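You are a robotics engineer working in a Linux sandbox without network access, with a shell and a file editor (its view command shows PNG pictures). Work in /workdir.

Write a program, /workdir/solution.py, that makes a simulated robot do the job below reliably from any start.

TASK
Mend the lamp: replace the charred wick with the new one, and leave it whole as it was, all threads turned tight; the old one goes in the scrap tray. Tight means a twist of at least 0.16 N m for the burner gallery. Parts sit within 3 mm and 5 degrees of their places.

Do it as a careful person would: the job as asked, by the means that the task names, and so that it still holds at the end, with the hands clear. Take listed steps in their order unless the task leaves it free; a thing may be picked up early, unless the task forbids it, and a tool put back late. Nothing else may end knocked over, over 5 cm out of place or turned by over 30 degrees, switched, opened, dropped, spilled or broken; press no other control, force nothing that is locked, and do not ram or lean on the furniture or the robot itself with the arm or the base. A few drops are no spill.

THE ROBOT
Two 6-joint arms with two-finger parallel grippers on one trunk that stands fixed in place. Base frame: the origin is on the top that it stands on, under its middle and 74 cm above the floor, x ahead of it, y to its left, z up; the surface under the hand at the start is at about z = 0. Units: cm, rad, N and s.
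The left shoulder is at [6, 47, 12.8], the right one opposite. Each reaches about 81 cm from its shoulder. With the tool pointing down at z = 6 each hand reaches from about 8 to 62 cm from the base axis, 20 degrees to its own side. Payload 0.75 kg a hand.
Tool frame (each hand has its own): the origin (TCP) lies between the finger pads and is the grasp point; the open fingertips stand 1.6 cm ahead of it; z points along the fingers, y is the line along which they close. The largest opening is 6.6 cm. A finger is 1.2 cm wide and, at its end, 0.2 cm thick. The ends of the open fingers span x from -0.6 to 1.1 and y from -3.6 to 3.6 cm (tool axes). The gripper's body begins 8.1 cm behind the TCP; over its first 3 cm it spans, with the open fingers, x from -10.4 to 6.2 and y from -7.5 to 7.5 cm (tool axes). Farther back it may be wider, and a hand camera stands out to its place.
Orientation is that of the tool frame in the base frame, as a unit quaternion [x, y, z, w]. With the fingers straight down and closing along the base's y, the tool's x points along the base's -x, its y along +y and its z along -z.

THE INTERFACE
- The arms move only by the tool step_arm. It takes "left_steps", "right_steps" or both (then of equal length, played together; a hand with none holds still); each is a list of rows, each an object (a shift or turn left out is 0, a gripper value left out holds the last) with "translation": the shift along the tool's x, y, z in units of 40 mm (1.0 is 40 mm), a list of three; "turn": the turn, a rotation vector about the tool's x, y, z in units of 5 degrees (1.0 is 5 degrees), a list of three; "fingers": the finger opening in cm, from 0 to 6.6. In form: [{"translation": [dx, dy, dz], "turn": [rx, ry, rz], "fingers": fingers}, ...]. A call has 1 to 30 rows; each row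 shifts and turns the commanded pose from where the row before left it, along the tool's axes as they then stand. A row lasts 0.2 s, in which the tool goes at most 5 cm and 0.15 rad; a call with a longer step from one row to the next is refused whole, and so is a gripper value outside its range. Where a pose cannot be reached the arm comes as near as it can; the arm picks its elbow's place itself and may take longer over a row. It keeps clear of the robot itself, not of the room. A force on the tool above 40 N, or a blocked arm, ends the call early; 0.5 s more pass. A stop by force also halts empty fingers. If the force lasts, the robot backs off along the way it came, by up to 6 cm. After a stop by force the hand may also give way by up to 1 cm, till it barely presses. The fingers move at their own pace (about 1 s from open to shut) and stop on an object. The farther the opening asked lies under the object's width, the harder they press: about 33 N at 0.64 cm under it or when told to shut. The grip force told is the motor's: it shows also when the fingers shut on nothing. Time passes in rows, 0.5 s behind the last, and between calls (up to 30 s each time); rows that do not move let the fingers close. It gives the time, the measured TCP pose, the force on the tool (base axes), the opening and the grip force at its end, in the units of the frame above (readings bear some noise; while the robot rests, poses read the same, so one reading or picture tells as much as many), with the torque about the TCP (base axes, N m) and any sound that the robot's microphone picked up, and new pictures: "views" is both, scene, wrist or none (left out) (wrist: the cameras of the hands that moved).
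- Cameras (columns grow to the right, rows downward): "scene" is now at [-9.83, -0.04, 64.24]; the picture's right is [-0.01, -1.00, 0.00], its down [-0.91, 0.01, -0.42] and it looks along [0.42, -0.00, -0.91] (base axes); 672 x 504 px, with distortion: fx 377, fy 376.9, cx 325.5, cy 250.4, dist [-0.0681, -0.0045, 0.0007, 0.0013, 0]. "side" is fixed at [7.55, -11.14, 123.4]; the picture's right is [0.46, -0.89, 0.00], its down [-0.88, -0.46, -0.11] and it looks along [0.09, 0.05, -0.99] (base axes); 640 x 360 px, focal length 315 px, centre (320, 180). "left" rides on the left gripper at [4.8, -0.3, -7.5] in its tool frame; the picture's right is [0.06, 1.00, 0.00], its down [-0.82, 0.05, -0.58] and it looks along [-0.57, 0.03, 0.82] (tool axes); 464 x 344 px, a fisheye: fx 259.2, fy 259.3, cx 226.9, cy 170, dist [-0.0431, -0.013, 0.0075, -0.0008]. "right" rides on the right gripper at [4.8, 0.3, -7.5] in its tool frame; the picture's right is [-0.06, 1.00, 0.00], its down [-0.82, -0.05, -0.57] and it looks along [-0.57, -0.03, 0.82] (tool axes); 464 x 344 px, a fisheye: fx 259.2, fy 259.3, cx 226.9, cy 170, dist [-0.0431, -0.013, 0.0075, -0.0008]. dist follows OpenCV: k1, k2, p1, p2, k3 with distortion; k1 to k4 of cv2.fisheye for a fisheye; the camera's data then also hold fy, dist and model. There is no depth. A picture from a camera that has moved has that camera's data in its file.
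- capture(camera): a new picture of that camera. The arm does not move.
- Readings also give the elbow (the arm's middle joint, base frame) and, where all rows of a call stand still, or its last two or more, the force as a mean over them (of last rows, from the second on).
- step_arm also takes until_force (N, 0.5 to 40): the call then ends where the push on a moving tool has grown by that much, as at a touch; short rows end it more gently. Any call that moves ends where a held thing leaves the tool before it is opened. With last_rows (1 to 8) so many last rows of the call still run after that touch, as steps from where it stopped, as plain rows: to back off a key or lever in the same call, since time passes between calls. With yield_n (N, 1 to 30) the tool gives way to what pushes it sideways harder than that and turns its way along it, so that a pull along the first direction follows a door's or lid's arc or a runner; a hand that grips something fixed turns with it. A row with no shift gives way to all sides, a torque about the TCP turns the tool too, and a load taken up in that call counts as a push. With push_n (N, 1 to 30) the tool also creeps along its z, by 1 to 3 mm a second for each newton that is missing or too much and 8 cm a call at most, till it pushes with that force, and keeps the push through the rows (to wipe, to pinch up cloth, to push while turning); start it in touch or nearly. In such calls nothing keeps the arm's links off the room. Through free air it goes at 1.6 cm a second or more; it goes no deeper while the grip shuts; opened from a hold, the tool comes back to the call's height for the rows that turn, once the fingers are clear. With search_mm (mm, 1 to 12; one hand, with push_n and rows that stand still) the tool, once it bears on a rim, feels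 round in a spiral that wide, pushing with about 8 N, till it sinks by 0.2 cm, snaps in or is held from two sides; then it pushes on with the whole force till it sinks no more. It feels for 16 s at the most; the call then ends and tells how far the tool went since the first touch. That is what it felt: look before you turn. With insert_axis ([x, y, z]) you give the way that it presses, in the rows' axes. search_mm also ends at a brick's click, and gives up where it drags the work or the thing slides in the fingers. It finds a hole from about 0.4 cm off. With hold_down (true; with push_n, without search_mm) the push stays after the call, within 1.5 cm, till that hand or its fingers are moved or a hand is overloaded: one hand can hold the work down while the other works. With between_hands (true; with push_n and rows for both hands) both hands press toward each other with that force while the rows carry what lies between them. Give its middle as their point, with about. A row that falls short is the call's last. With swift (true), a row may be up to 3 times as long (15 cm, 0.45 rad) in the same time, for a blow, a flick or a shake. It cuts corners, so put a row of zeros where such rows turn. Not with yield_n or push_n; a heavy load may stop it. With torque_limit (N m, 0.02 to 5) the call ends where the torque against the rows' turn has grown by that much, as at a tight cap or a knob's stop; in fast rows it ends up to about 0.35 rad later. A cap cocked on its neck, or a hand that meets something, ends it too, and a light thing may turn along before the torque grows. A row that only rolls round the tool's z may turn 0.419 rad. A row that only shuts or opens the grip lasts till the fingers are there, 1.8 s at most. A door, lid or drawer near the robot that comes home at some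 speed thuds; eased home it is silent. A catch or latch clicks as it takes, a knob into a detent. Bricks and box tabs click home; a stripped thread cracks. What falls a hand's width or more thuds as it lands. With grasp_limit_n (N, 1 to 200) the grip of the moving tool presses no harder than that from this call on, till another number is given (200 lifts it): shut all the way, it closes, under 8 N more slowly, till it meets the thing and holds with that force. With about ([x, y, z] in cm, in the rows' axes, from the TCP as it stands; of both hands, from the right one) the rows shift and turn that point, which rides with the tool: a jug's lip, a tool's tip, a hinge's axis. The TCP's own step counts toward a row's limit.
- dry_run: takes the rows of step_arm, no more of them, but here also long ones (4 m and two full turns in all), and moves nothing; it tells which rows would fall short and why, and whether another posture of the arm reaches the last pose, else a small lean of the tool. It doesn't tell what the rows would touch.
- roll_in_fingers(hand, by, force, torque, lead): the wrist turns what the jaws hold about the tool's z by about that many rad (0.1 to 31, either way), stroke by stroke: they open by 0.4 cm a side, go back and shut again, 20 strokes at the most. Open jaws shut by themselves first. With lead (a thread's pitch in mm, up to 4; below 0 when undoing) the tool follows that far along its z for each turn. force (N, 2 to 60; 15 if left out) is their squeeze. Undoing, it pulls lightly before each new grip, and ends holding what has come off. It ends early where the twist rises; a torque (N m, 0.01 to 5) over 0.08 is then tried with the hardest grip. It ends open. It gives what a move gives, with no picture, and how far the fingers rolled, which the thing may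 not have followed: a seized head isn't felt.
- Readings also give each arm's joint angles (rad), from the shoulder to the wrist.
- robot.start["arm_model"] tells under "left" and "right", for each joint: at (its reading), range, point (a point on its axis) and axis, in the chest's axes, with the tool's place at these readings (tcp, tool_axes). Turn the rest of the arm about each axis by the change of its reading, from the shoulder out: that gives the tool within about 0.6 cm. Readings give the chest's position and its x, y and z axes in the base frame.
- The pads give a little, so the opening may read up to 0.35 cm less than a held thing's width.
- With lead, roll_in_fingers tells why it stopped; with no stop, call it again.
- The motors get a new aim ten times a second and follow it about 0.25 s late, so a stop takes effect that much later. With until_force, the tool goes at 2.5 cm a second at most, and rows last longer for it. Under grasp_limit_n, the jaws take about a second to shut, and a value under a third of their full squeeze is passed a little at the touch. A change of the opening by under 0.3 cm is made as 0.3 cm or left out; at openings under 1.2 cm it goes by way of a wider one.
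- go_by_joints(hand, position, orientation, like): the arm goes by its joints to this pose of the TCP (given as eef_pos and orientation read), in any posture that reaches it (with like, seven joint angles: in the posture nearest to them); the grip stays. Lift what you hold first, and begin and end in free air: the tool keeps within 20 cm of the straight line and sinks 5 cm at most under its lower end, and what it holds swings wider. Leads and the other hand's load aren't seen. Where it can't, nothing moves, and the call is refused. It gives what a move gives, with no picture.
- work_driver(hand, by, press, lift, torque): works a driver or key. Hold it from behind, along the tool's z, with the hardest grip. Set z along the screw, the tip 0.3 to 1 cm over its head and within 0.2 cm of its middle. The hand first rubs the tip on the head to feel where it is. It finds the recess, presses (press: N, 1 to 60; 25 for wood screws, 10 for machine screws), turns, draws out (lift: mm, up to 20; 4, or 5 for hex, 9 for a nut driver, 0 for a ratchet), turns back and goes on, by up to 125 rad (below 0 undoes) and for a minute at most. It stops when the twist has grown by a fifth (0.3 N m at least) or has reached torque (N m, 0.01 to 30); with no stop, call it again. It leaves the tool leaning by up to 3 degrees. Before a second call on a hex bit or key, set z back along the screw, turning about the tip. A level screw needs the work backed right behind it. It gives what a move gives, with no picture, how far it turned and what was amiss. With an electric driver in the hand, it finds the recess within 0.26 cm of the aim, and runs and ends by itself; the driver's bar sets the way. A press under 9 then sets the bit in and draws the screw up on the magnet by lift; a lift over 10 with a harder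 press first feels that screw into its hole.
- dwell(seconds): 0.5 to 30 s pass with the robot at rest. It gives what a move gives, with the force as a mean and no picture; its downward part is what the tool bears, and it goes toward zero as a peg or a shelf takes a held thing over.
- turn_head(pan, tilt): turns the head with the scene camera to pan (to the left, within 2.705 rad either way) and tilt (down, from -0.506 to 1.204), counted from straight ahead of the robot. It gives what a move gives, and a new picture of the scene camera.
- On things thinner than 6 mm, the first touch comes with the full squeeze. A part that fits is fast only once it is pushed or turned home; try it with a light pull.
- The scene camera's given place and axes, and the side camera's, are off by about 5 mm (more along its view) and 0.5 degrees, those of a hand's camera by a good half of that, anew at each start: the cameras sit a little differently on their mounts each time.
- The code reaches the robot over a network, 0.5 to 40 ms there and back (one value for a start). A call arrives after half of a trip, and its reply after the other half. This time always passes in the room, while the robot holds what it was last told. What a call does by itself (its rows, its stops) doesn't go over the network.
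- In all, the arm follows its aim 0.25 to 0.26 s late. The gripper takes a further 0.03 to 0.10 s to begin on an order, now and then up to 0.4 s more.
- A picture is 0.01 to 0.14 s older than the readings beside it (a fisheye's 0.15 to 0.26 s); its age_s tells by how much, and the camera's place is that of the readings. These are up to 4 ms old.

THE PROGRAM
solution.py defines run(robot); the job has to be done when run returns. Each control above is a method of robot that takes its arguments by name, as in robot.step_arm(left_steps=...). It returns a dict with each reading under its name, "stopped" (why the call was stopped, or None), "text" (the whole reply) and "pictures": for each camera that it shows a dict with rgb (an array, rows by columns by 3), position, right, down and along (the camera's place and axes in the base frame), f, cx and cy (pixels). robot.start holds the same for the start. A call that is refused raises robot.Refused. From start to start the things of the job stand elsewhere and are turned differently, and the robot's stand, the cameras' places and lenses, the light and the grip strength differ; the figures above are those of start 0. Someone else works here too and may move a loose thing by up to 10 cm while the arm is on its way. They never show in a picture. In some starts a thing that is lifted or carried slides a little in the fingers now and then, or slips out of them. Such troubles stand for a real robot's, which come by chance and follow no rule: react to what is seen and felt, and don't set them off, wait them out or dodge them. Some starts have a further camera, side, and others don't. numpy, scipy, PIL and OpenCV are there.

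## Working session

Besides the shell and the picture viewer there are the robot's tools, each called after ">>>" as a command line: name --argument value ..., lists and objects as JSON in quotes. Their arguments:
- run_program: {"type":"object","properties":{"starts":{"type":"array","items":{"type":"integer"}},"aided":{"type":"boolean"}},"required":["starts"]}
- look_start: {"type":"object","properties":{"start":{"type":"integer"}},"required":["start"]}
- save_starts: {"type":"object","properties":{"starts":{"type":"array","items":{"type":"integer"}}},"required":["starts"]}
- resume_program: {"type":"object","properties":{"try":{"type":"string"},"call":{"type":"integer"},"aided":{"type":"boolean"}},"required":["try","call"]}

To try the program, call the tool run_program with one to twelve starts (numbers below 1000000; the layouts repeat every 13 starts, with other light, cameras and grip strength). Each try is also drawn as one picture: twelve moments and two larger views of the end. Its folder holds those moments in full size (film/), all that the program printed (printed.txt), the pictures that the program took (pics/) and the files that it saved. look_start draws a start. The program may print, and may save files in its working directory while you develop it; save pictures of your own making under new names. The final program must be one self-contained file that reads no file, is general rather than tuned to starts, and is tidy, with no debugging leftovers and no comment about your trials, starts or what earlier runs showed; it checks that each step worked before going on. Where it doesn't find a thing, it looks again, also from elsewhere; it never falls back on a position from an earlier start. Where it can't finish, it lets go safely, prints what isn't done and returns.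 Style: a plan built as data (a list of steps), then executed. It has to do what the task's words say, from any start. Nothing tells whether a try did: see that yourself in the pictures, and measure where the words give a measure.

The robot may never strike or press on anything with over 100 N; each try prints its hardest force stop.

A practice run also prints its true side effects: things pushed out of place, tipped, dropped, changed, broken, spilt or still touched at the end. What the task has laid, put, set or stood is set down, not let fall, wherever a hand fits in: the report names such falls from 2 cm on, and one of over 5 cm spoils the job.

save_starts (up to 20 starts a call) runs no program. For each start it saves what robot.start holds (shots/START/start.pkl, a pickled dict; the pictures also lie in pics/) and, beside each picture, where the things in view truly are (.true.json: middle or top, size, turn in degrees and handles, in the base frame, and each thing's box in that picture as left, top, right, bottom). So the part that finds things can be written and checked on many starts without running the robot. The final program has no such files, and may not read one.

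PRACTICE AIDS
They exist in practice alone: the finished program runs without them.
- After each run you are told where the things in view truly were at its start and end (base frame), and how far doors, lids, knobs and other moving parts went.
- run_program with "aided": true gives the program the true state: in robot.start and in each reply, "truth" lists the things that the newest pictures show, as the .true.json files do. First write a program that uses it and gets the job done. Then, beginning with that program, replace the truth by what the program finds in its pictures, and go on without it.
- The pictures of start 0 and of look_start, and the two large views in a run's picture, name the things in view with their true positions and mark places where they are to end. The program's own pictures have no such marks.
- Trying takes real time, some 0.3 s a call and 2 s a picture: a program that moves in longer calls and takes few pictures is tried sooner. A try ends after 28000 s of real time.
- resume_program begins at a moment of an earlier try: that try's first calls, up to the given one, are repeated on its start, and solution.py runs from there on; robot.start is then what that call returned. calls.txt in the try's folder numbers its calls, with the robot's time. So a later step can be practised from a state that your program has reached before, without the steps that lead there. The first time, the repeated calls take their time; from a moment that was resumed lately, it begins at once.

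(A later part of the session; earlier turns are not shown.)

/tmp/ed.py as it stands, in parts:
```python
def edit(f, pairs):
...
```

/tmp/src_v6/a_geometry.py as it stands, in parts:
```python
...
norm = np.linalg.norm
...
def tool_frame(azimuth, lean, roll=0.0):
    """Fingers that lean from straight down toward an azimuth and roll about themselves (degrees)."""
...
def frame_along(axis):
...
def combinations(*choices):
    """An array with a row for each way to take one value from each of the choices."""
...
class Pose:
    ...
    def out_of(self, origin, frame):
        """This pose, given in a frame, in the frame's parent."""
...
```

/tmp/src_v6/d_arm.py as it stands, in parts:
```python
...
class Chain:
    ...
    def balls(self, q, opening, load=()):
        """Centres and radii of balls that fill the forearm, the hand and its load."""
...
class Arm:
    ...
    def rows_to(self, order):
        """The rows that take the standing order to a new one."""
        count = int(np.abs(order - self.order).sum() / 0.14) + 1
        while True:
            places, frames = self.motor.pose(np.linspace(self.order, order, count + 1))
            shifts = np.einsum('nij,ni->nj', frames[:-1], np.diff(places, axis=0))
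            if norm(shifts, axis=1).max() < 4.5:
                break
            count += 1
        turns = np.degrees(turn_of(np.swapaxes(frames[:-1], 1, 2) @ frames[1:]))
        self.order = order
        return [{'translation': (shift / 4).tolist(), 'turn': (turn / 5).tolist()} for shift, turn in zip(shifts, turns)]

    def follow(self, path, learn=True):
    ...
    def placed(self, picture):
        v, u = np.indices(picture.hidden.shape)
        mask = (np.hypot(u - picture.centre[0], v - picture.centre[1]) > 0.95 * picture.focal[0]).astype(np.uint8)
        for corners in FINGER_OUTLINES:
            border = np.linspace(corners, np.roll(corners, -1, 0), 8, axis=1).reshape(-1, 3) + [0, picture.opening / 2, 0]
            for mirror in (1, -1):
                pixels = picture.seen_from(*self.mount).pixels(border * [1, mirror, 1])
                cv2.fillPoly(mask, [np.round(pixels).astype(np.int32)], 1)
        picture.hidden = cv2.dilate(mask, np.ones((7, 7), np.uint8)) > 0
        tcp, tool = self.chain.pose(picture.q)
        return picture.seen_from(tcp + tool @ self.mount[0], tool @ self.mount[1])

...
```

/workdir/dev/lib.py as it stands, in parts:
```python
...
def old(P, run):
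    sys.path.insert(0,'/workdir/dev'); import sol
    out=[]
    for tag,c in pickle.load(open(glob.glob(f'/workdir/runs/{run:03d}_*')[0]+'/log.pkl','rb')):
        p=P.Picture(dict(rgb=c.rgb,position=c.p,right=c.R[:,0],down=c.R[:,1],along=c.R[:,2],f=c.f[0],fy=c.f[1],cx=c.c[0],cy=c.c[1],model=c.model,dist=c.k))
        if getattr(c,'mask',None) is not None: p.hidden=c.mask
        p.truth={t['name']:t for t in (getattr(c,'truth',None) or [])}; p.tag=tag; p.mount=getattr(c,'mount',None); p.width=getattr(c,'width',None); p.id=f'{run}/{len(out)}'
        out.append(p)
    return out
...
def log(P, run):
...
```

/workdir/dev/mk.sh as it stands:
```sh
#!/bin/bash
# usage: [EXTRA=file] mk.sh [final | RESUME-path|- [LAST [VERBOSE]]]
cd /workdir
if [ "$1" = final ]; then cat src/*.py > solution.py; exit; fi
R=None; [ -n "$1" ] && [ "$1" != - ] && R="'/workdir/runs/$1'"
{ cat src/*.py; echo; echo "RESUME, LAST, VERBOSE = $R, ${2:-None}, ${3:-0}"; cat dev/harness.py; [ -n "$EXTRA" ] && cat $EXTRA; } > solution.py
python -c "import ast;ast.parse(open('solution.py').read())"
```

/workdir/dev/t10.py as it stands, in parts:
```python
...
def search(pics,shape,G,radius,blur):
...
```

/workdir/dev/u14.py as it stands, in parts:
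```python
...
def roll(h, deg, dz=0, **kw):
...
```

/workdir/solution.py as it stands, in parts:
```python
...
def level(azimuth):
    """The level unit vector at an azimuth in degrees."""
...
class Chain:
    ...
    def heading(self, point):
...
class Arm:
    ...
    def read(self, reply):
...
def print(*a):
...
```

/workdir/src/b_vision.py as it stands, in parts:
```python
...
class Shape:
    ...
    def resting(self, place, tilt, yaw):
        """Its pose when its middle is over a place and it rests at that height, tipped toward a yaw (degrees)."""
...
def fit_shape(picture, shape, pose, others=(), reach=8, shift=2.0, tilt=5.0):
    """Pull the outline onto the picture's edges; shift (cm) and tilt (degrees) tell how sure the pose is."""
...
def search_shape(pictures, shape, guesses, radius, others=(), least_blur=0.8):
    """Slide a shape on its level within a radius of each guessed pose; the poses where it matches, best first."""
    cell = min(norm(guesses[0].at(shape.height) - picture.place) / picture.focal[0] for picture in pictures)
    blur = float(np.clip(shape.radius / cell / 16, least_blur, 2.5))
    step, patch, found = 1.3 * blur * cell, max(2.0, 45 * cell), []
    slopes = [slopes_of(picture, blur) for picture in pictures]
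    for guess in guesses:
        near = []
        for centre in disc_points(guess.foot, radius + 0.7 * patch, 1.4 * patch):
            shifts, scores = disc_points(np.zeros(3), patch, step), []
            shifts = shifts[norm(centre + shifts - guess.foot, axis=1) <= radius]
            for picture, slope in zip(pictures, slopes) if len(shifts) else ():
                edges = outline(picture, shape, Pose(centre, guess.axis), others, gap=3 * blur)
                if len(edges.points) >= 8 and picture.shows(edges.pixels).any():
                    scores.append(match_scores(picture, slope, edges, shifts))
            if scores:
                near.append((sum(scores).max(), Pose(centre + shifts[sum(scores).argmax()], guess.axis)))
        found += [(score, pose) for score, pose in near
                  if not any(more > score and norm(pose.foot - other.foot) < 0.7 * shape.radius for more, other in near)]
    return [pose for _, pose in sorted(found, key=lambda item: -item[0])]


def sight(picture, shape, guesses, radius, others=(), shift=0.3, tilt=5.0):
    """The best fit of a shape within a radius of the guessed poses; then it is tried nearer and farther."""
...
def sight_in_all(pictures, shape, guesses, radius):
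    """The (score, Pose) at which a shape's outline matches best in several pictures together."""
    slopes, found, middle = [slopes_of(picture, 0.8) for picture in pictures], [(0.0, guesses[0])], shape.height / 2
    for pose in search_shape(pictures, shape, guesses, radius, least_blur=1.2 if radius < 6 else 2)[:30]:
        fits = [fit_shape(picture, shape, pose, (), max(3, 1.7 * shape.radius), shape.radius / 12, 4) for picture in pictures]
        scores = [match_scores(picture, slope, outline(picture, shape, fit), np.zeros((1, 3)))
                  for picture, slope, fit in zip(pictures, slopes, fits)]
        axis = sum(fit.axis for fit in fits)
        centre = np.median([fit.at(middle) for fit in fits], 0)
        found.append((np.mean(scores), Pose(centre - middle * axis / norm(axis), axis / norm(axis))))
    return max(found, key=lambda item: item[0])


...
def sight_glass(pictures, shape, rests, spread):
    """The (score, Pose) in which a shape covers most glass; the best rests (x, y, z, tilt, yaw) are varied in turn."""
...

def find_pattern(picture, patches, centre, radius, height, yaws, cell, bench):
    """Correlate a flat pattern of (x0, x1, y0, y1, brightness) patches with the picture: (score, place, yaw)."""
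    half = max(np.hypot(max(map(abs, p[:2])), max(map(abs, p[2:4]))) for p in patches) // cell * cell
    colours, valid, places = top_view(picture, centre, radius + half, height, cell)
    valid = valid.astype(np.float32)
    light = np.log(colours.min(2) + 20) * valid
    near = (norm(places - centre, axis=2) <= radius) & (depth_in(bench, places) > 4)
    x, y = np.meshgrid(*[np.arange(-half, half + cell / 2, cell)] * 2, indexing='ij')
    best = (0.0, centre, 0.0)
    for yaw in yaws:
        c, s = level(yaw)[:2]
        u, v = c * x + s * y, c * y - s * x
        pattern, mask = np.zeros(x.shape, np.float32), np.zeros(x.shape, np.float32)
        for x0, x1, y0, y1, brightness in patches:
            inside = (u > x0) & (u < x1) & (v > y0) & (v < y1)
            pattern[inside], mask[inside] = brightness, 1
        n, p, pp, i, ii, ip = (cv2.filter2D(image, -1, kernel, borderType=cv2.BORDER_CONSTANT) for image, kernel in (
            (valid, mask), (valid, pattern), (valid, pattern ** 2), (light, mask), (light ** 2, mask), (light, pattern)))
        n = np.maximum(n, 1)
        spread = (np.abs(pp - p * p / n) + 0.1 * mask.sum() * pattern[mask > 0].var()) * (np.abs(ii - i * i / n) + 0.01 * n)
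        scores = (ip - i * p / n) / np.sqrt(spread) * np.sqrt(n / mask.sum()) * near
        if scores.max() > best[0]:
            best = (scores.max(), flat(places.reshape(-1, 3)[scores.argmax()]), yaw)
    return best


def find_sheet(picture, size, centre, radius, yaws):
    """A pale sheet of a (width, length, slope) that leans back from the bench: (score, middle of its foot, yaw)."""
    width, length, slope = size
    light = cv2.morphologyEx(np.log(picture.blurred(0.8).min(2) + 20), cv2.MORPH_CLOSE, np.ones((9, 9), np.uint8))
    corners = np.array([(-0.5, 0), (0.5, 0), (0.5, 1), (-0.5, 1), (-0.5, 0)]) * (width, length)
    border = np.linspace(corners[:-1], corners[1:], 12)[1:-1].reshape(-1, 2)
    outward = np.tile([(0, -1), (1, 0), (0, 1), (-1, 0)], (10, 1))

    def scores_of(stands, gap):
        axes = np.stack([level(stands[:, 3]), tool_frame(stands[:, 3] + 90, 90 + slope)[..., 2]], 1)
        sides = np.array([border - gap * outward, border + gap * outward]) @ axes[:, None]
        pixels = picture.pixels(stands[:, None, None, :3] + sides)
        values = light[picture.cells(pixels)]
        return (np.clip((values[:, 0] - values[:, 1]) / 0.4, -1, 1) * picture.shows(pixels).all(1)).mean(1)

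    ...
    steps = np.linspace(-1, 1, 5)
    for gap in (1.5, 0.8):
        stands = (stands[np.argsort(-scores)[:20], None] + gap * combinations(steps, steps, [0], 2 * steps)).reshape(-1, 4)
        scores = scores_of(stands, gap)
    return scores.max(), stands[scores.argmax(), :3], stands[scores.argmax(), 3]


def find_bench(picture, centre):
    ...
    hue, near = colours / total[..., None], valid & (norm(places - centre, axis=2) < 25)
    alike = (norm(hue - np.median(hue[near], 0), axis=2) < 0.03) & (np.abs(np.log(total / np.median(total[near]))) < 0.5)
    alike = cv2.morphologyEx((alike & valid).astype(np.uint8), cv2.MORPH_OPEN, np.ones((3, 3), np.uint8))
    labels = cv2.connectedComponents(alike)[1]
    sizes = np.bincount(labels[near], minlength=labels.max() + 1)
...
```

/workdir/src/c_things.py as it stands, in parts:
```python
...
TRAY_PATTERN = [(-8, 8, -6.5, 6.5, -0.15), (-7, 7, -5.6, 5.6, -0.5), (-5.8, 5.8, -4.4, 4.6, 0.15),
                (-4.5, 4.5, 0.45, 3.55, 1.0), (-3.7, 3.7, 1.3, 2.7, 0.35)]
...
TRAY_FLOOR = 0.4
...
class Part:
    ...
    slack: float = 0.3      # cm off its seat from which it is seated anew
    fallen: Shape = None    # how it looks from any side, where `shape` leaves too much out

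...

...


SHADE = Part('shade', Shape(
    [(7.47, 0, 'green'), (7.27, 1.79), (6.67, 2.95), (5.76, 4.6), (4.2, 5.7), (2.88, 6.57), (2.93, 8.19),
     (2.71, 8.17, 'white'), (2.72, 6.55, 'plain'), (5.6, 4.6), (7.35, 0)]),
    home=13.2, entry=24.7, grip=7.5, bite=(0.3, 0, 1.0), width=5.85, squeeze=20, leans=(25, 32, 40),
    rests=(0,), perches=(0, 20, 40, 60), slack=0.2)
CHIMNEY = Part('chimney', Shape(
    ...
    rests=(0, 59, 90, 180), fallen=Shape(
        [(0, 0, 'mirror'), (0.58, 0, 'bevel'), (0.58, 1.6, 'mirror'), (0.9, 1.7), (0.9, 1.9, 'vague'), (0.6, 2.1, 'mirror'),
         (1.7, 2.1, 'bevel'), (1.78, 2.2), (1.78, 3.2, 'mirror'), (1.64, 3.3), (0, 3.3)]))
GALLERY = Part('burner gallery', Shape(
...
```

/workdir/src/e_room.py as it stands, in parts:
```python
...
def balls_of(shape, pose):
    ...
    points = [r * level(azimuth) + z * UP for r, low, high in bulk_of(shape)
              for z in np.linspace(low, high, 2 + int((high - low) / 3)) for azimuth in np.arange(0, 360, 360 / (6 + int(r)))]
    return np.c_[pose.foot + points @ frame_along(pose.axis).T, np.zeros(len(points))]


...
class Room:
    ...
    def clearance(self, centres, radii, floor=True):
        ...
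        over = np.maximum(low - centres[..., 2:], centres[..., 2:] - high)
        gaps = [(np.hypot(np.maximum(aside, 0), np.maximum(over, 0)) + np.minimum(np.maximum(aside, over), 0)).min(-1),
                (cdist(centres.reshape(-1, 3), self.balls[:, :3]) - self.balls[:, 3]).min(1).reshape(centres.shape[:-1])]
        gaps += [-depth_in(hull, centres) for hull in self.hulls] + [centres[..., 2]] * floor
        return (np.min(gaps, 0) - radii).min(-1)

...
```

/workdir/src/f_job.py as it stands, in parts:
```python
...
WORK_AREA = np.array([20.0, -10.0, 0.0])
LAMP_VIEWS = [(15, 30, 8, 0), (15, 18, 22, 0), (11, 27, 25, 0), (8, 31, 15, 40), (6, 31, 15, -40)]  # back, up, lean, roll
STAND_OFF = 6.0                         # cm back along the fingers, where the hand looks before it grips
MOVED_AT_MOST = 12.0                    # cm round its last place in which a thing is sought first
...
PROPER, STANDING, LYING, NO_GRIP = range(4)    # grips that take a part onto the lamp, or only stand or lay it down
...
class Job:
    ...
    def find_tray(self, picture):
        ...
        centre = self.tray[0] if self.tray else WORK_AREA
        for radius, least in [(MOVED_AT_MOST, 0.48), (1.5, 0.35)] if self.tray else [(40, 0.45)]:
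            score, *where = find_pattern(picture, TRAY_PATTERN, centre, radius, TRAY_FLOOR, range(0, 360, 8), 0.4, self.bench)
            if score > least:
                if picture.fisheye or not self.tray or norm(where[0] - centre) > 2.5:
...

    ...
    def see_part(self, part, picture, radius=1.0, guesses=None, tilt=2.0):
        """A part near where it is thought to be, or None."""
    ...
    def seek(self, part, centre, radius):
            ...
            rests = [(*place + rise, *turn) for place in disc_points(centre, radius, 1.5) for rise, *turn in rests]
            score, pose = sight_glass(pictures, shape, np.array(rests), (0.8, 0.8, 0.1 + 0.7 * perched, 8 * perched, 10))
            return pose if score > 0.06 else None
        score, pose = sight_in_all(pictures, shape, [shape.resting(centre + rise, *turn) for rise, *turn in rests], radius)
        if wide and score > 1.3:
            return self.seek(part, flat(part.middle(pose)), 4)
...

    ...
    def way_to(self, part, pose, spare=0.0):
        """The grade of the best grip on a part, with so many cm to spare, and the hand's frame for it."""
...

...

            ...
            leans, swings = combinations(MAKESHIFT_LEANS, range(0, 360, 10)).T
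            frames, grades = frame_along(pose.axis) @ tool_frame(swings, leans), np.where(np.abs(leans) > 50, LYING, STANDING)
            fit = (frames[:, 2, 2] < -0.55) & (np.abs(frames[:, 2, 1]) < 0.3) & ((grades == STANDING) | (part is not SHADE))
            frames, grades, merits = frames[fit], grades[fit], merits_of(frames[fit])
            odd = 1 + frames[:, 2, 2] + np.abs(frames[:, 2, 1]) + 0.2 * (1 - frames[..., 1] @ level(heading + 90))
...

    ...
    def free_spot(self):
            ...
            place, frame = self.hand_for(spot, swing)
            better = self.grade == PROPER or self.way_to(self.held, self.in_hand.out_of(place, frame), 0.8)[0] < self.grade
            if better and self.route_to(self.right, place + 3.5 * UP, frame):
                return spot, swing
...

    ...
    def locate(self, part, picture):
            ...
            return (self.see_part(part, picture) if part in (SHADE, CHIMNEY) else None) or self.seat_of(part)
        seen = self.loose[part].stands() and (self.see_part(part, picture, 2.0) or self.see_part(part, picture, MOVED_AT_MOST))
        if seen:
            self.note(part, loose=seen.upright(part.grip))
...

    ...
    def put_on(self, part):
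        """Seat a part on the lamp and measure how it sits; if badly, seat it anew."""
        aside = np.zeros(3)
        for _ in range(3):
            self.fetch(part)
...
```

```bash
cd /workdir; for s in 58 61 62 63 64 65 66 67 68 69 70 72; do echo -n "$s: "; grep -E "pattern tray|^== " runs/053_start$s/detail.txt | awk '/^==/{k=$2} /pattern tray/{printf "%s:%s ", k, $3}'; echo; done; sed -n '/== 9 /,/== 10 /p' runs/053_start62/detail.txt | cut -c1-200
```

```text
58: 0:0.65 0:0.66 3:0.65 4:0.65 6:0.65 8:0.65 9:0.62 9:0.65 9:0.49 17:0.50 
61: 0:0.65 0:0.64 3:0.64 4:0.64 6:0.64 8:0.64 9:0.66 9:0.64 9:0.50 17:0.52 
62: 0:0.67 0:0.67 3:0.67 4:0.67 6:0.67 8:0.67 9:0.64 9:0.67 9:0.47 9:0.48 17:0.49 
63: 0:0.60 0:0.60 3:0.61 4:0.59 6:0.61 8:0.48 8:0.48 9:0.59 9:0.55 9:0.42 9:0.43 16:0.34 16:0.32 17:0.44 17:0.45 
64: 0:0.66 0:0.66 3:0.65 4:0.65 6:0.65 8:0.65 9:0.61 9:0.65 9:0.45 9:0.46 17:0.49 
65: 0:0.69 0:0.69 3:0.69 4:0.69 6:0.68 8:0.68 9:0.61 9:0.68 9:0.50 17:0.50 
66: 0:0.63 0:0.64 3:0.63 4:0.63 6:0.61 8:0.43 8:0.44 9:0.58 9:0.63 9:0.41 9:0.41 17:0.41 17:0.40 
67: 0:0.66 0:0.66 3:0.66 4:0.67 6:0.66 8:0.66 9:0.58 9:0.66 9:0.42 9:0.43 9:0.31 9:0.17 9:0.29 9:0.20 9:0.31 9:0.19 9:0.31 9:0.20 9:0.27 9:0.18 9:0.29 9:0.21 9:0.32 9:0.20 9:0.30 9:0.20 9:0.27 9:0.18 9:0.28 9:0.21 9:0.31 9:0.19 9:0.29 9:0.19 9:0.27 9:0.19 
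68: 0:0.68 0:0.68 3:0.60 3:0.68 3:0.68 3:0.68 4:0.66 6:0.65 8:0.66 9:0.62 9:0.64 9:0.51 17:0.49 
69: 0:0.67 0:0.67 3:0.65 4:0.66 6:0.65 8:0.65 9:0.62 9:0.65 9:0.48 9:0.46 17:0.48 
70: 0:0.65 0:0.65 3:0.64 4:0.65 6:0.64 8:0.64 9:0.61 9:0.64 9:0.43 9:0.43 17:0.46 17:0.47 
72: 0:0.61 0:0.62 3:0.61 4:0.60 6:0.61 8:0.52 9:0.60 9:0.60 9:0.43 9:0.42 17:0.45 17:0.46 
== 9 at call 307 t=606.9 cpu=34
>> put the charred wick in the scrap tray
     [308] right travel [  9.74 -31.28  15.  ] z [ 0.04  0.17 -0.98] q [ 76. -46. 143.  -1.  74.  -2.] err [-0.04  0.01 -0.01]
     pattern tray 0.64 [ 11.2 -26.    0. ] 264 | err [0.3 0.6] yaw -98.0
     way charred wick at [14.4  -4.84 10.22] axis [0. 0. 1.] grade 0 z [ 0.03  0.17 -0.98]
     [311] right travel [14.23 -5.64 19.68] z [ 0.03  0.17 -0.98] q [78.  5. 90. -1. 76. -1.] err [ 0.02  0.03 -0.34]
     fit #36 lamp: at [14.38 -5.    6.86] moved [-0.02 -0.16  0.04] tilt [0.4  0.55] n=466 share=0.98 | err [-0.02  0.4  -0.14] true tilt 0
     [313] right move [14.38 -5.14 16.27] err [-0.49  0.83 -0.44] mm F [0.03 1.39 3.84]
     [316] right move [14.47 -4.71 13.81] err [ 0.3   0.59 -0.27] mm F [ 0.99  6.59 -1.54]
     [318] right jaws (0, 10) -> 2.99 F [ 0.27  6.68 -0.1 ]
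     [319] right press 2.2 at [14.5  -4.55 14.24] off [-0.21  0.52  2.12] mm turn [ 0.16  0.01 -0.15] F [ 0.02  1.58 -4.53] w 2.99
     [320] right press 3.0 at [14.51 -4.52 14.31] off [-0.11  0.83  2.23] mm turn [ 0.33 -0.02 -0.08] F [-0.02  0.78 -5.07] w 2.99
     [321] right press 3.8 at [14.48 -4.52 14.39] off [-0.42  0.83  2.43] mm turn [ 0.33 -0.02 -0.07] F [-0.36 -0.97 -6.81] w 2.99
     [322] right move [14.52 -4.6  16.3 ] err [-0.65  0.07 -1.17] mm F [-0.13  0.1  -5.57]
     [323] right move [14.52 -4.6  18.75] err [-0.7   0.03 -1.35] mm F [-0.4   0.15 -5.92]
     sight0.8 #37 charred wick: at [14.36 -4.89 16.89] moved [0.02 0.04 0.06] tilt [ 0.84 -1.17] n=25 share=0.93 | err [ 0.06  0.51 -0.11] true tilt 1
     sight12.0 #38 lamp: at [14.81 -4.42  6.35] moved [ 0.38  0.51 -0.65] tilt [-0.22 -0.27] n=177 share=0.70 | err [ 0.41  0.98 -0.65] true tilt 0
     pattern tray 0.67 [ 11.2 -25.2   0. ] 264 | err [0.3 1.4] yaw -98.0
     sight12.0 #38 holder: at [-8.74 12.39  0.23] moved [-0.01  0.08 -0.57] tilt [-0.   -0.01] n=37 share=0.97
     sight12.0 #38 new wick: at [-7.03 -8.42  1.71] moved [-0.01 -0.01 -0.07] tilt [-0.   -0.01] n=33 share=0.87 | err [ 0.37  0.88 -0.09] true tilt 0
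     [327] right travel [ 11.28 -25.67   7.42] z [ 0.05  0.15 -0.99] q [ 76. -26. 146.  -2.  51.   0.] err [0.07 0.23 0.32]
     sight0.8 #39 charred wick: at [ 11.15 -26.13   6.34] moved [-0.13 -0.38  0.37] tilt [-1.27 -4.47] n=32 share=0.94 | err [0.05 0.07 0.44] true tilt 1
     [329] right move [ 11.43 -25.22   5.  ] err [-0.03 -0.24  0.  ] mm F [-3.1  -6.46 -0.93]
     [335] right feel (-1.0, 2.0) past -0.47 off [0.5  0.39 0.  ] mm F [ 0.03 -1.73 11.88] w 2.99
     [338] right jaws (6.6,) -> 6.58 F [ 1.82  1.67 -1.84]
     [339] right move [ 11.42 -25.41   6.46] err [0.51 0.03 0.65] mm F [ 0.79 -0.8  -5.92]
     [340] right move [ 11.3  -25.73   9.94] err [-0.46  0.09  0.59] mm F [ 1.62 -0.54 -5.77]
     [341] right travel [  9.69 -32.07  15.  ] z [ 0.04  0.17 -0.98] q [ 76. -48. 143.  -1.  76.  -1.] err [-0.08 -0.09 -0.09]
     pattern tray 0.47 [ 11.6 -25.6   0. ] 264 | err [0.6 0.8] yaw -98.0
     pattern tray 0.48 [ 11.3 -25.9   0. ] 264 | err [0.3 0.5] yaw -98.0
     sight2.0 #40 charred wick: at [ 11.44 -25.75   1.82] moved [ 0.19  0.21 -0.36] tilt [-0.03 -0.37] n=16 share=0.73 | err [ 0.14  0.35 -0.38] true tilt 0
== 10 at call 342 t=672.8 cpu=38
```

```bash
cd /workdir; cat > /tmp/e2.py <<'EOF'
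import sys; sys.path.insert(0,'/workdir/dev')
from ed import edit
edit('c_things.py', [
("    fallen: Shape = None    # how it looks", "    drift: float = 0.0      # cm by which the soft wrist carries it outward as it touches down\n    fallen: Shape = None    # how it looks"),
("perches=(0, 20, 40, 60), slack=0.2)", "perches=(0, 20, 40, 60), slack=0.2, drift=0.12)"),
])
edit('f_job.py', [
("        aside = np.zeros(3)\n", "        aside = -part.drift * level(self.right.chain.heading(self.lamp.foot))\n"),
("(1.5, 0.35)]", "(1.5, 0.3)]"),
])
EOF
python /tmp/e2.py; dev/mk.sh final; awk 'length>120{print FILENAME": "FNR": "length}' src/*.py; python - <<'EOF'
import ast,re,collections
s=open('/workdir/solution.py').read(); t=ast.parse(s)
names=[n.name for n in ast.walk(t) if isinstance(n,(ast.FunctionDef,ast.ClassDef))]+[x.id for n in t.body if isinstance(n,ast.Assign) for tt in n.targets for x in ast.walk(tt) if isinstance(x,ast.Name)]
for n in names:
    if len(re.findall(r'\b'+n+r'\b',s))<2 and not n.startswith('__'): print('unused',n)
EOF
python -m pyflakes solution.py 2>&1 | head; cat dev/mock.py | head -80
```

```text
src/b_vision.py: 298: 121
src/b_vision.py: 319: 126
src/b_vision.py: 384: 121
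src/b_vision.py: 386: 124
src/b_vision.py: 412: 123
src/b_vision.py: 422: 121
src/c_things.py: 58: 124
src/d_arm.py: 159: 121
src/d_arm.py: 248: 122
src/e_room.py: 22: 126
src/e_room.py: 50: 121
src/f_job.py: 4: 122
src/f_job.py: 92: 126
src/f_job.py: 191: 121
src/f_job.py: 193: 123
src/f_job.py: 299: 126
src/f_job.py: 300: 124
src/f_job.py: 353: 123
src/f_job.py: 366: 127
python3.13: No module named pyflakes
"""kinematic dry run of the plan on saved starts"""
from lib import *
import os, time, traceback
P=load_src(); UP=P.UP; norm=np.linalg.norm
def shot(s):
    st=pickle.load(open(f'/workdir/shots/{s}/start.pkl','rb'))
    return st,{t['name']:t for f in glob.glob(f'/workdir/shots/{s}/pics/*.true.json') for t in json.load(open(f))['things']}
class Robot:
    class Refused(Exception): pass
    def __init__(self,st): self.start=st
_scan=P.Job.scan
def scanned(s,job,st,tr,fresh=False):
    f=f'/workdir/shots/{s}/scan2.pkl'
    if fresh or not os.path.exists(f):
        _scan(job,P.Picture(st['pictures']['scene']))
        w=job.loose.get(P.NEW_WICK)
        pickle.dump((job.lamp and job.lamp.foot,job.bench,job.leaflet,job.tray,job.holder and job.holder.foot,w and w.foot),open(f,'wb'))
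    lamp,job.bench,job.leaflet,job.tray,h,w=pickle.load(open(f,'rb'))
    job.lamp=None if lamp is None else P.Pose(lamp,UP); job.holder=None if h is None else P.Pose(h,UP)
    if w is not None: job.loose[P.NEW_WICK]=P.Pose(w,UP)
S=dict(rows=0,log=[])
def follow(self,path,learn=True):
    S['rows']+=len(path)+4.5; self.q=self.order=path[-1].copy(); self.force=np.array([0,0,20.]); self.torque=np.array([0,0,.15+(S['job'].unwound<0)*.4])
def jaws(self,o,squeeze=200):
    self.opening=o if o else (S['part'].width if self.side=='right' else 0); S['rows']+=12
def feel(self,goal,frame,touch,beyond):
    self.follow(self.line(goal-min(beyond+.1,0)*UP,frame,.2)); return min(beyond+.1,0.)
def press(self,place,frame,force): self.heard='x'
P.Arm.follow=follow; P.Arm.jaws=jaws; P.Arm.look=lambda s:'pic'; P.Arm.feel_down=feel; P.Arm.press=press
P.Job.see_lamp=lambda s,a,p:s.lamp
P.Job.see_part=lambda s,part,*a,**k:P.Sighting(*list(vars(s.pose_of(part)).values())[:2],100,1.)
P.fit_shape=lambda pic,sh,pose,*a,f=P.fit_shape,**k:P.Sighting(pose.foot,pose.axis,100,1.) if pic=='pic' else f(pic,sh,pose,*a,**k)
P.Job.scan=lambda s,p:None; P.Job.overviews=lambda s:iter(['pic'])
_ft=P.Job.find_tray; P.Job.find_tray=lambda s,p:True if p=='pic' else _ft(s,p)
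P.print=lambda *a:None
_grip=P.Job.grip
def grip(s,part,*a): S['part']=part; _grip(s,part,*a)
P.Job.grip=grip
_route=P.plan_route
def route(arm,goal,room,load):
    t=time.time(); S['last']=(arm,goal,room,load); r=_route(arm,goal,room,load)
    if r is None or S.get('quiet'): return r
    path=np.array(P.eased_path(arm.q,r,1.0)); g=room.clearance(*arm.chain.balls(path,arm.opening,load))
    S['log'].append(f"{arm.side[0]}{len(r)}:{g.min():.1f}"+(f"/{time.time()-t:.0f}s" if time.time()-t>2 else '')); return r
P.plan_route=route
_spot=P.Job.free_spot
def spot(s):
    t=time.time(); S['quiet']=1; r=_spot(s); S['quiet']=0; S['log'].append(f'spot({r[0][0]:.0f},{r[0][1]:.0f},s{r[1]})'+(f'/{time.time()-t:.0f}s' if time.time()-t>4 else '')); return r
P.Job.free_spot=spot
_way=P.Job.way_to
def way(s,part,pose,*a):
    g,f=_way(s,part,pose,*a)
    if not S.get('quiet'): S['log'].append('way(none)' if f is None else f"way(g{g},l{np.degrees(np.arctan2(-f[2,0],-f[2,2])):.0f},s{(np.degrees(np.arctan2(-f[0,1],f[1,1]))-s.right.chain.heading(pose.foot)+180)%360-180:.0f})")
    return g,f
P.Job.way_to=way
def play(s,verbose=True,fresh=False,change=None):
    st,tr=shot(s); job=P.Job(Robot(st)); scanned(s,job,st,tr,fresh); S['job']=job; S['rows']=0
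    e=lambda a,n:None if a is None else (a[:2]-np.array(tr[n]['centre'][:2])).round(1) if n in tr else a[:2]
    w=job.loose.get(P.NEW_WICK)
    print('START',s,'lamp',job.lamp and job.lamp.foot[:2],e(job.lamp and job.lamp.foot,'lamp base'),'wick',e(w and w.foot,'new wick'),'tray',e(job.tray and job.tray[0],'scrap tray'),'holder',e(job.holder and job.holder.foot,'wooden holder'),'leaflet',job.leaflet)
    if w is None: job.loose[P.NEW_WICK]=P.Pose(P.flat(tr['new wick']['centre']),UP)
    if job.tray is None: job.tray=[P.flat(tr['scrap tray']['centre']),tr['scrap tray']['yaw']]
    for index,(title,action,*args) in enumerate(P.PLAN):
        S['log']=[]
        if change: change(job,index)
        try:
            if action is P.Job.survey:
                for a in (job.left,job.right): job.stand_clear(a)
            elif action is P.Job.calibrate:
                a=getattr(job,args[0]); n=sum(job.view_lamp(a,job.lamp.at(18),*v) is not None for v in P.LAMP_VIEWS)
                S['log'].append(f'views={n}'); job.stand_clear(a)
            else: action(job,*args)
        except P.Trouble as t:
            print('  FAIL',title,t,' '.join(S['log'])); return False
        if verbose: print('  ',title[:28].ljust(28),' '.join(S['log']))
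    print('   ok',int(S['rows']*.2),'s'); return True
if __name__=='__main__':
    for s in sys.argv[2:]: play(int(s),'v' in sys.argv[1],'f' in sys.argv[1])
```

```bash
cd /workdir; cat > /tmp/e3.py <<'EOF'
import sys; sys.path.insert(0,'/workdir/dev')
from ed import edit
edit('b_vision.py', [
("""        found += [(score, pose) for score, pose in near
                  if not any(more > score and norm(pose.foot - other.foot) < 0.7 * shape.radius for more, other in near)]
""", """        found += [(score, pose) for score, pose in near if not any(
            more > score and norm(pose.foot - other.foot) < 0.7 * shape.radius for more, other in near)]
"""),
("""        fits = [fit_shape(picture, shape, pose, (), max(3, 1.7 * shape.radius), shape.radius / 12, 4) for picture in pictures]
""", """        fits = [fit_shape(picture, shape, pose, (), max(3, 1.7 * shape.radius), shape.radius / 12, 4)
                for picture in pictures]
"""),
("""        n, p, pp, i, ii, ip = (cv2.filter2D(image, -1, kernel, borderType=cv2.BORDER_CONSTANT) for image, kernel in (
            (valid, mask), (valid, pattern), (valid, pattern ** 2), (light, mask), (light ** 2, mask), (light, pattern)))
        n = np.maximum(n, 1)
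        spread = (np.abs(pp - p * p / n) + 0.1 * mask.sum() * pattern[mask > 0].var()) * (np.abs(ii - i * i / n) + 0.01 * n)
        scores = (ip - i * p / n) / np.sqrt(spread) * np.sqrt(n / mask.sum()) * near
""", """        pairs = zip([valid] * 3 + [light, light ** 2, light], [mask, pattern, pattern ** 2, mask, mask, pattern])
        n, p, pp, i, ii, ip = (cv2.filter2D(a, -1, b, borderType=cv2.BORDER_CONSTANT) for a, b in pairs)
        n = np.maximum(n, 1)
        pattern_spread = np.abs(pp - p * p / n) + 0.1 * mask.sum() * pattern[mask > 0].var()
        light_spread = np.abs(ii - i * i / n) + 0.01 * n
        scores = (ip - i * p / n) / np.sqrt(pattern_spread * light_spread) * np.sqrt(n / mask.sum()) * near
"""),
("""        stands = (stands[np.argsort(-scores)[:20], None] + gap * combinations(steps, steps, [0], 2 * steps)).reshape(-1, 4)
""", """        best = stands[np.argsort(-scores)[:20], None]
        stands = (best + gap * combinations(steps, steps, [0], 2 * steps)).reshape(-1, 4)
"""),
("""    alike = (norm(hue - np.median(hue[near], 0), axis=2) < 0.03) & (np.abs(np.log(total / np.median(total[near]))) < 0.5)
    alike = cv2.morphologyEx((alike & valid).astype(np.uint8), cv2.MORPH_OPEN, np.ones((3, 3), np.uint8))
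""", """    alike = valid & (norm(hue - np.median(hue[near], 0), axis=2) < 0.03)
    alike &= np.abs(np.log(total / np.median(total[near]))) < 0.5
    alike = cv2.morphologyEx(alike.astype(np.uint8), cv2.MORPH_OPEN, np.ones((3, 3), np.uint8))
"""),
])
edit('c_things.py', [
("""(0.9, 1.9, 'vague'), (0.6, 2.1, 'mirror'),
         (1.7, 2.1, 'bevel'),""", """(0.9, 1.9, 'vague'),
         (0.6, 2.1, 'mirror'), (1.7, 2.1, 'bevel'),"""),
])
edit('d_arm.py', [
("""        return [{'translation': (shift / 4).tolist(), 'turn': (turn / 5).tolist()} for shift, turn in zip(shifts, turns)]
""", """        return [{'translation': shift.tolist(), 'turn': turn.tolist()} for shift, turn in zip(shifts / 4, turns / 5)]
"""),
("""            border = np.linspace(corners, np.roll(corners, -1, 0), 8, axis=1).reshape(-1, 3) + [0, picture.opening / 2, 0]
""", """            corners = corners + [0, picture.opening / 2, 0]
            border = np.linspace(corners, np.roll(corners, -1, 0), 8, axis=1).reshape(-1, 3)
"""),
])
edit('e_room.py', [
("""              for z in np.linspace(low, high, 2 + int((high - low) / 3)) for azimuth in np.arange(0, 360, 360 / (6 + int(r)))]
""", """              for z in np.linspace(low, high, 2 + int((high - low) / 3))
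              for azimuth in np.arange(0, 360, 360 / (6 + int(r)))]
"""),
("""        gaps = [(np.hypot(np.maximum(aside, 0), np.maximum(over, 0)) + np.minimum(np.maximum(aside, over), 0)).min(-1),
                (cdist(centres.reshape(-1, 3), self.balls[:, :3]) - self.balls[:, 3]).min(1).reshape(centres.shape[:-1])]
""", """        to_cylinders = np.hypot(np.maximum(aside, 0), np.maximum(over, 0)) + np.minimum(np.maximum(aside, over), 0)
        to_balls = cdist(centres.reshape(-1, 3), self.balls[:, :3]) - self.balls[:, 3]
        gaps = [to_cylinders.min(-1), to_balls.min(1).reshape(centres.shape[:-1])]
"""),
])
edit('f_job.py', [
("""LAMP_VIEWS = [(15, 30, 8, 0), (15, 18, 22, 0), (11, 27, 25, 0), (8, 31, 15, 40), (6, 31, 15, -40)]  # back, up, lean, roll
""", """LAMP_VIEWS = [(15, 30, 8, 0), (15, 18, 22, 0), (11, 27, 25, 0),      # cm back and up, degrees of lean and roll
              (8, 31, 15, 40), (6, 31, 15, -40)]
"""),
("""            score, *where = find_pattern(picture, TRAY_PATTERN, centre, radius, TRAY_FLOOR, range(0, 360, 8), 0.4, self.bench)
""", """            score, *where = find_pattern(picture, TRAY_PATTERN, centre, radius, TRAY_FLOOR, self.bench)
"""),
("""            score, pose = sight_glass(pictures, shape, np.array(rests), (0.8, 0.8, 0.1 + 0.7 * perched, 8 * perched, 10))
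""", """            spread = (0.8, 0.8, 0.1 + 0.7 * perched, 8 * perched, 10)
            score, pose = sight_glass(pictures, shape, np.array(rests), spread)
"""),
("""        score, pose = sight_in_all(pictures, shape, [shape.resting(centre + rise, *turn) for rise, *turn in rests], radius)
""", """        guesses = [shape.resting(centre + rise, *turn) for rise, *turn in rests]
        score, pose = sight_in_all(pictures, shape, guesses, radius)
"""),
("""            frames, grades = frame_along(pose.axis) @ tool_frame(swings, leans), np.where(np.abs(leans) > 50, LYING, STANDING)
            fit = (frames[:, 2, 2] < -0.55) & (np.abs(frames[:, 2, 1]) < 0.3) & ((grades == STANDING) | (part is not SHADE))
""", """            frames = frame_along(pose.axis) @ tool_frame(swings, leans)
            grades = np.where(np.abs(leans) > 50, LYING, STANDING)
            fit = (frames[:, 2, 2] < -0.55) & (np.abs(frames[:, 2, 1]) < 0.3)
            fit &= (grades == STANDING) | (part is not SHADE)
"""),
("""            better = self.grade == PROPER or self.way_to(self.held, self.in_hand.out_of(place, frame), 0.8)[0] < self.grade
""", """            pose = self.in_hand.out_of(place, frame)
            better = self.grade == PROPER or self.way_to(self.held, pose, 0.8)[0] < self.grade
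"""),
("""        seen = self.loose[part].stands() and (self.see_part(part, picture, 2.0) or self.see_part(part, picture, MOVED_AT_MOST))
""", """        if not self.loose[part].stands():
            return None
        seen = self.see_part(part, picture, 2.0) or self.see_part(part, picture, MOVED_AT_MOST)
"""),
])
edit('b_vision.py', [
("def find_pattern(picture, patches, centre, radius, height, yaws, cell, bench):", "def find_pattern(picture, patches, centre, radius, height, bench, cell=0.4):"),
("""    for yaw in yaws:
        c, s""", """    for yaw in range(0, 360, 8):
        c, s"""),
])
EOF
python /tmp/e3.py; dev/mk.sh final; awk 'length>120{print FILENAME": "FNR": "length}' src/*.py; cd dev; (timeout 550 python mock.py qf 68 61 72 7 0 > /tmp/m1.txt 2>&1 &) ; timeout 550 python mock.py qf 63 66 67 70 41 ; sleep 20; cat /tmp/m1.txt
```

```text
START 63 lamp [ 17.33 -12.53] [0.9 0.7] wick [1.  0.8] tray [1.4 0.7] holder [ 3.78 19.43] leaflet [array([ 35.4 , -36.35,   0.  ]), np.float64(-96.0)]
   ok 962 s
START 66 lamp [17.02 -6.77] [-0.1  0.1] wick [0.2 0.1] tray [0.4 0.1] holder [-4.45 21.18] leaflet [array([ 36.4, -36. ,   0. ]), np.float64(-78.7)]
   ok 968 s
START 67 lamp [18.25 -8.72] [0.3 0.1] wick [0.5 0. ] tray [ 0.8 -0.4] holder [13.82  5.36] leaflet [array([ 41.4, -39. ,   0. ]), np.float64(-91.4)]
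   ok 955 s
START 70 lamp [15.52  4.04] [-0.5  0.7] wick [-0.2  0.5] tray [0.3 0.3] holder [0.3 1.8] leaflet [array([ 30.05, -32.45,   0.  ]), np.float64(-103.4)]
   ok 1005 s
START 41 lamp [17.61 -8.42] [-0.4  0.4] wick [-0.3  0.5] tray [-0.4  0.4] holder [13.49  6.  ] leaflet [array([ 40.05, -38.6 ,   0.  ]), np.float64(-93.0)]
   ok 955 s
START 68 lamp [19.56 -0.82] [ 0.5 -0.1] wick [ 0.4 -0.3] tray [ 1.1 -0.2] holder [-0.  -0.1] leaflet [array([ 30.75, -39.8 ,   0.  ]), np.float64(-86.2)]
   ok 974 s
START 61 lamp [18.77 -0.75] [ 0.1 -0.1] wick [0.3 0. ] tray [0.3 0.1] holder [ 1.8  11.64] leaflet [array([ 30.75, -40.4 ,   0.  ]), np.float64(-80.9)]
   ok 987 s
START 72 lamp [ 16.9  -10.24] [ 0.7 -0.6] wick [ 1.  -0.7] tray [ 1.5 -0.5] holder [ 2.66 15.3 ] leaflet [array([ 38.65, -37.9 ,   0.  ]), np.float64(-81.8)]
   ok 954 s
START 7 lamp [15.6  -9.95] [-0.6 -0.4] wick [-0.3 -0.4] tray [-0.1 -0.1] holder [ 1.32 15.33] leaflet [array([ 37.5 , -38.25,   0.  ]), np.float64(-80.2)]
   ok 965 s
START 0 lamp [17.03 -1.  ] [-0.8  0.2] wick [-0.5  0.1] tray [-0.5 -0.1] holder [14.12 20.18] leaflet [array([ 28.5 , -37.45,   0.  ]), np.float64(-100.5)]
   ok 974 s
```

```bash
cd /workdir; python - <<'EOF'
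import re,glob,collections,numpy as np
R=collections.defaultdict(list)
for f in glob.glob('runs/05[0-3]_start*/detail.txt'):
    for l in open(f):
        m=re.search(r'sight(0\.8|1\.0|2\.0) #\d+ ([a-z ]+):.* n=(\d+) share=([\d.]+)',l)
        if m: R[m[2],m[1]].append((int(m[3]),float(m[4])))
for k in sorted(R):
    a=np.array(R[k]); print(k,len(a),'n',np.sort(a[:,0])[:5],np.median(a[:,0]),'share',np.sort(a[:,1])[:5],np.median(a[:,1]))
EOF
```

```text
('burner gallery', '0.8') 70 n [169. 187. 190. 191. 192.] 224.5 share [0.71 0.71 0.75 0.75 0.75] 0.855
('burner gallery', '1.0') 26 n [ 88.  96.  98. 101. 101.] 116.0 share [0.84 0.84 0.85 0.86 0.87] 0.9
('burner gallery', '2.0') 33 n [ 24. 171. 174. 175. 176.] 183.0 share [0.12 0.87 0.89 0.89 0.89] 0.9
('charred wick', '0.8') 31 n [25. 26. 26. 26. 26.] 28.0 share [0.88 0.91 0.93 0.94 0.97] 1.0
('charred wick', '2.0') 29 n [14. 15. 15. 16. 16.] 18.0 share [0.64 0.67 0.68 0.69 0.7 ] 0.77
('chimney', '0.8') 94 n [129. 129. 133. 133. 136.] 179.5 share [0.61 0.62 0.62 0.62 0.63] 0.9
('chimney', '1.0') 34 n [159. 167. 168. 168. 169.] 173.0 share [0.97 0.97 0.97 0.97 0.97] 0.98
('chimney', '2.0') 33 n [130. 130. 134. 137. 138.] 148.0 share [0.75 0.76 0.76 0.78 0.78] 0.84
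('flame spreader', '0.8') 67 n [76. 80. 80. 80. 80.] 89.0 share [0.82 0.82 0.85 0.89 0.91] 0.97
('flame spreader', '1.0') 13 n [43. 93. 93. 93. 96.] 98.0 share [0.49 0.85 0.87 0.88 0.89] 0.89
('flame spreader', '2.0') 38 n [60. 62. 68. 69. 74.] 95.0 share [0.54 0.61 0.63 0.67 0.7 ] 0.875
('new wick', '0.8') 32 n [102. 105. 105. 109. 110.] 125.5 share [0.78 0.8  0.82 0.82 0.87] 0.9
('new wick', '1.0') 14 n [104. 106. 106. 107. 108.] 111.5 share [0.91 0.94 0.95 0.96 0.96] 0.97
('new wick', '2.0') 17 n [ 12.  16.  25. 101. 102.] 105.0 share [0.12 0.14 0.21 0.92 0.94] 0.96
('shade', '0.8') 88 n [226. 228. 229. 229. 232.] 267.0 share [0.78 0.8  0.8  0.81 0.81] 0.93
('shade', '1.0') 28 n [180. 181. 182. 184. 185.] 194.5 share [0.73 0.73 0.73 0.74 0.74] 0.78
('shade', '2.0') 39 n [214. 216. 217. 219. 220.] 228.0 share [0.96 0.96 0.97 0.97 0.97] 0.99
```

```bash
cd /workdir; dev/mk.sh final; cp solution.py /tmp/solution_v7.py; cp -r src /tmp/src_v7; wc -l solution.py; tail -5 solution.py
```

```text
1847 solution.py
            for last_step in GIVING_UP:
                carry_out(job, *last_step)
            print('NOT DONE:', '; '.join(title for title, *_ in PLAN[index:]))
            return
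    print('The lamp is mended.')
```

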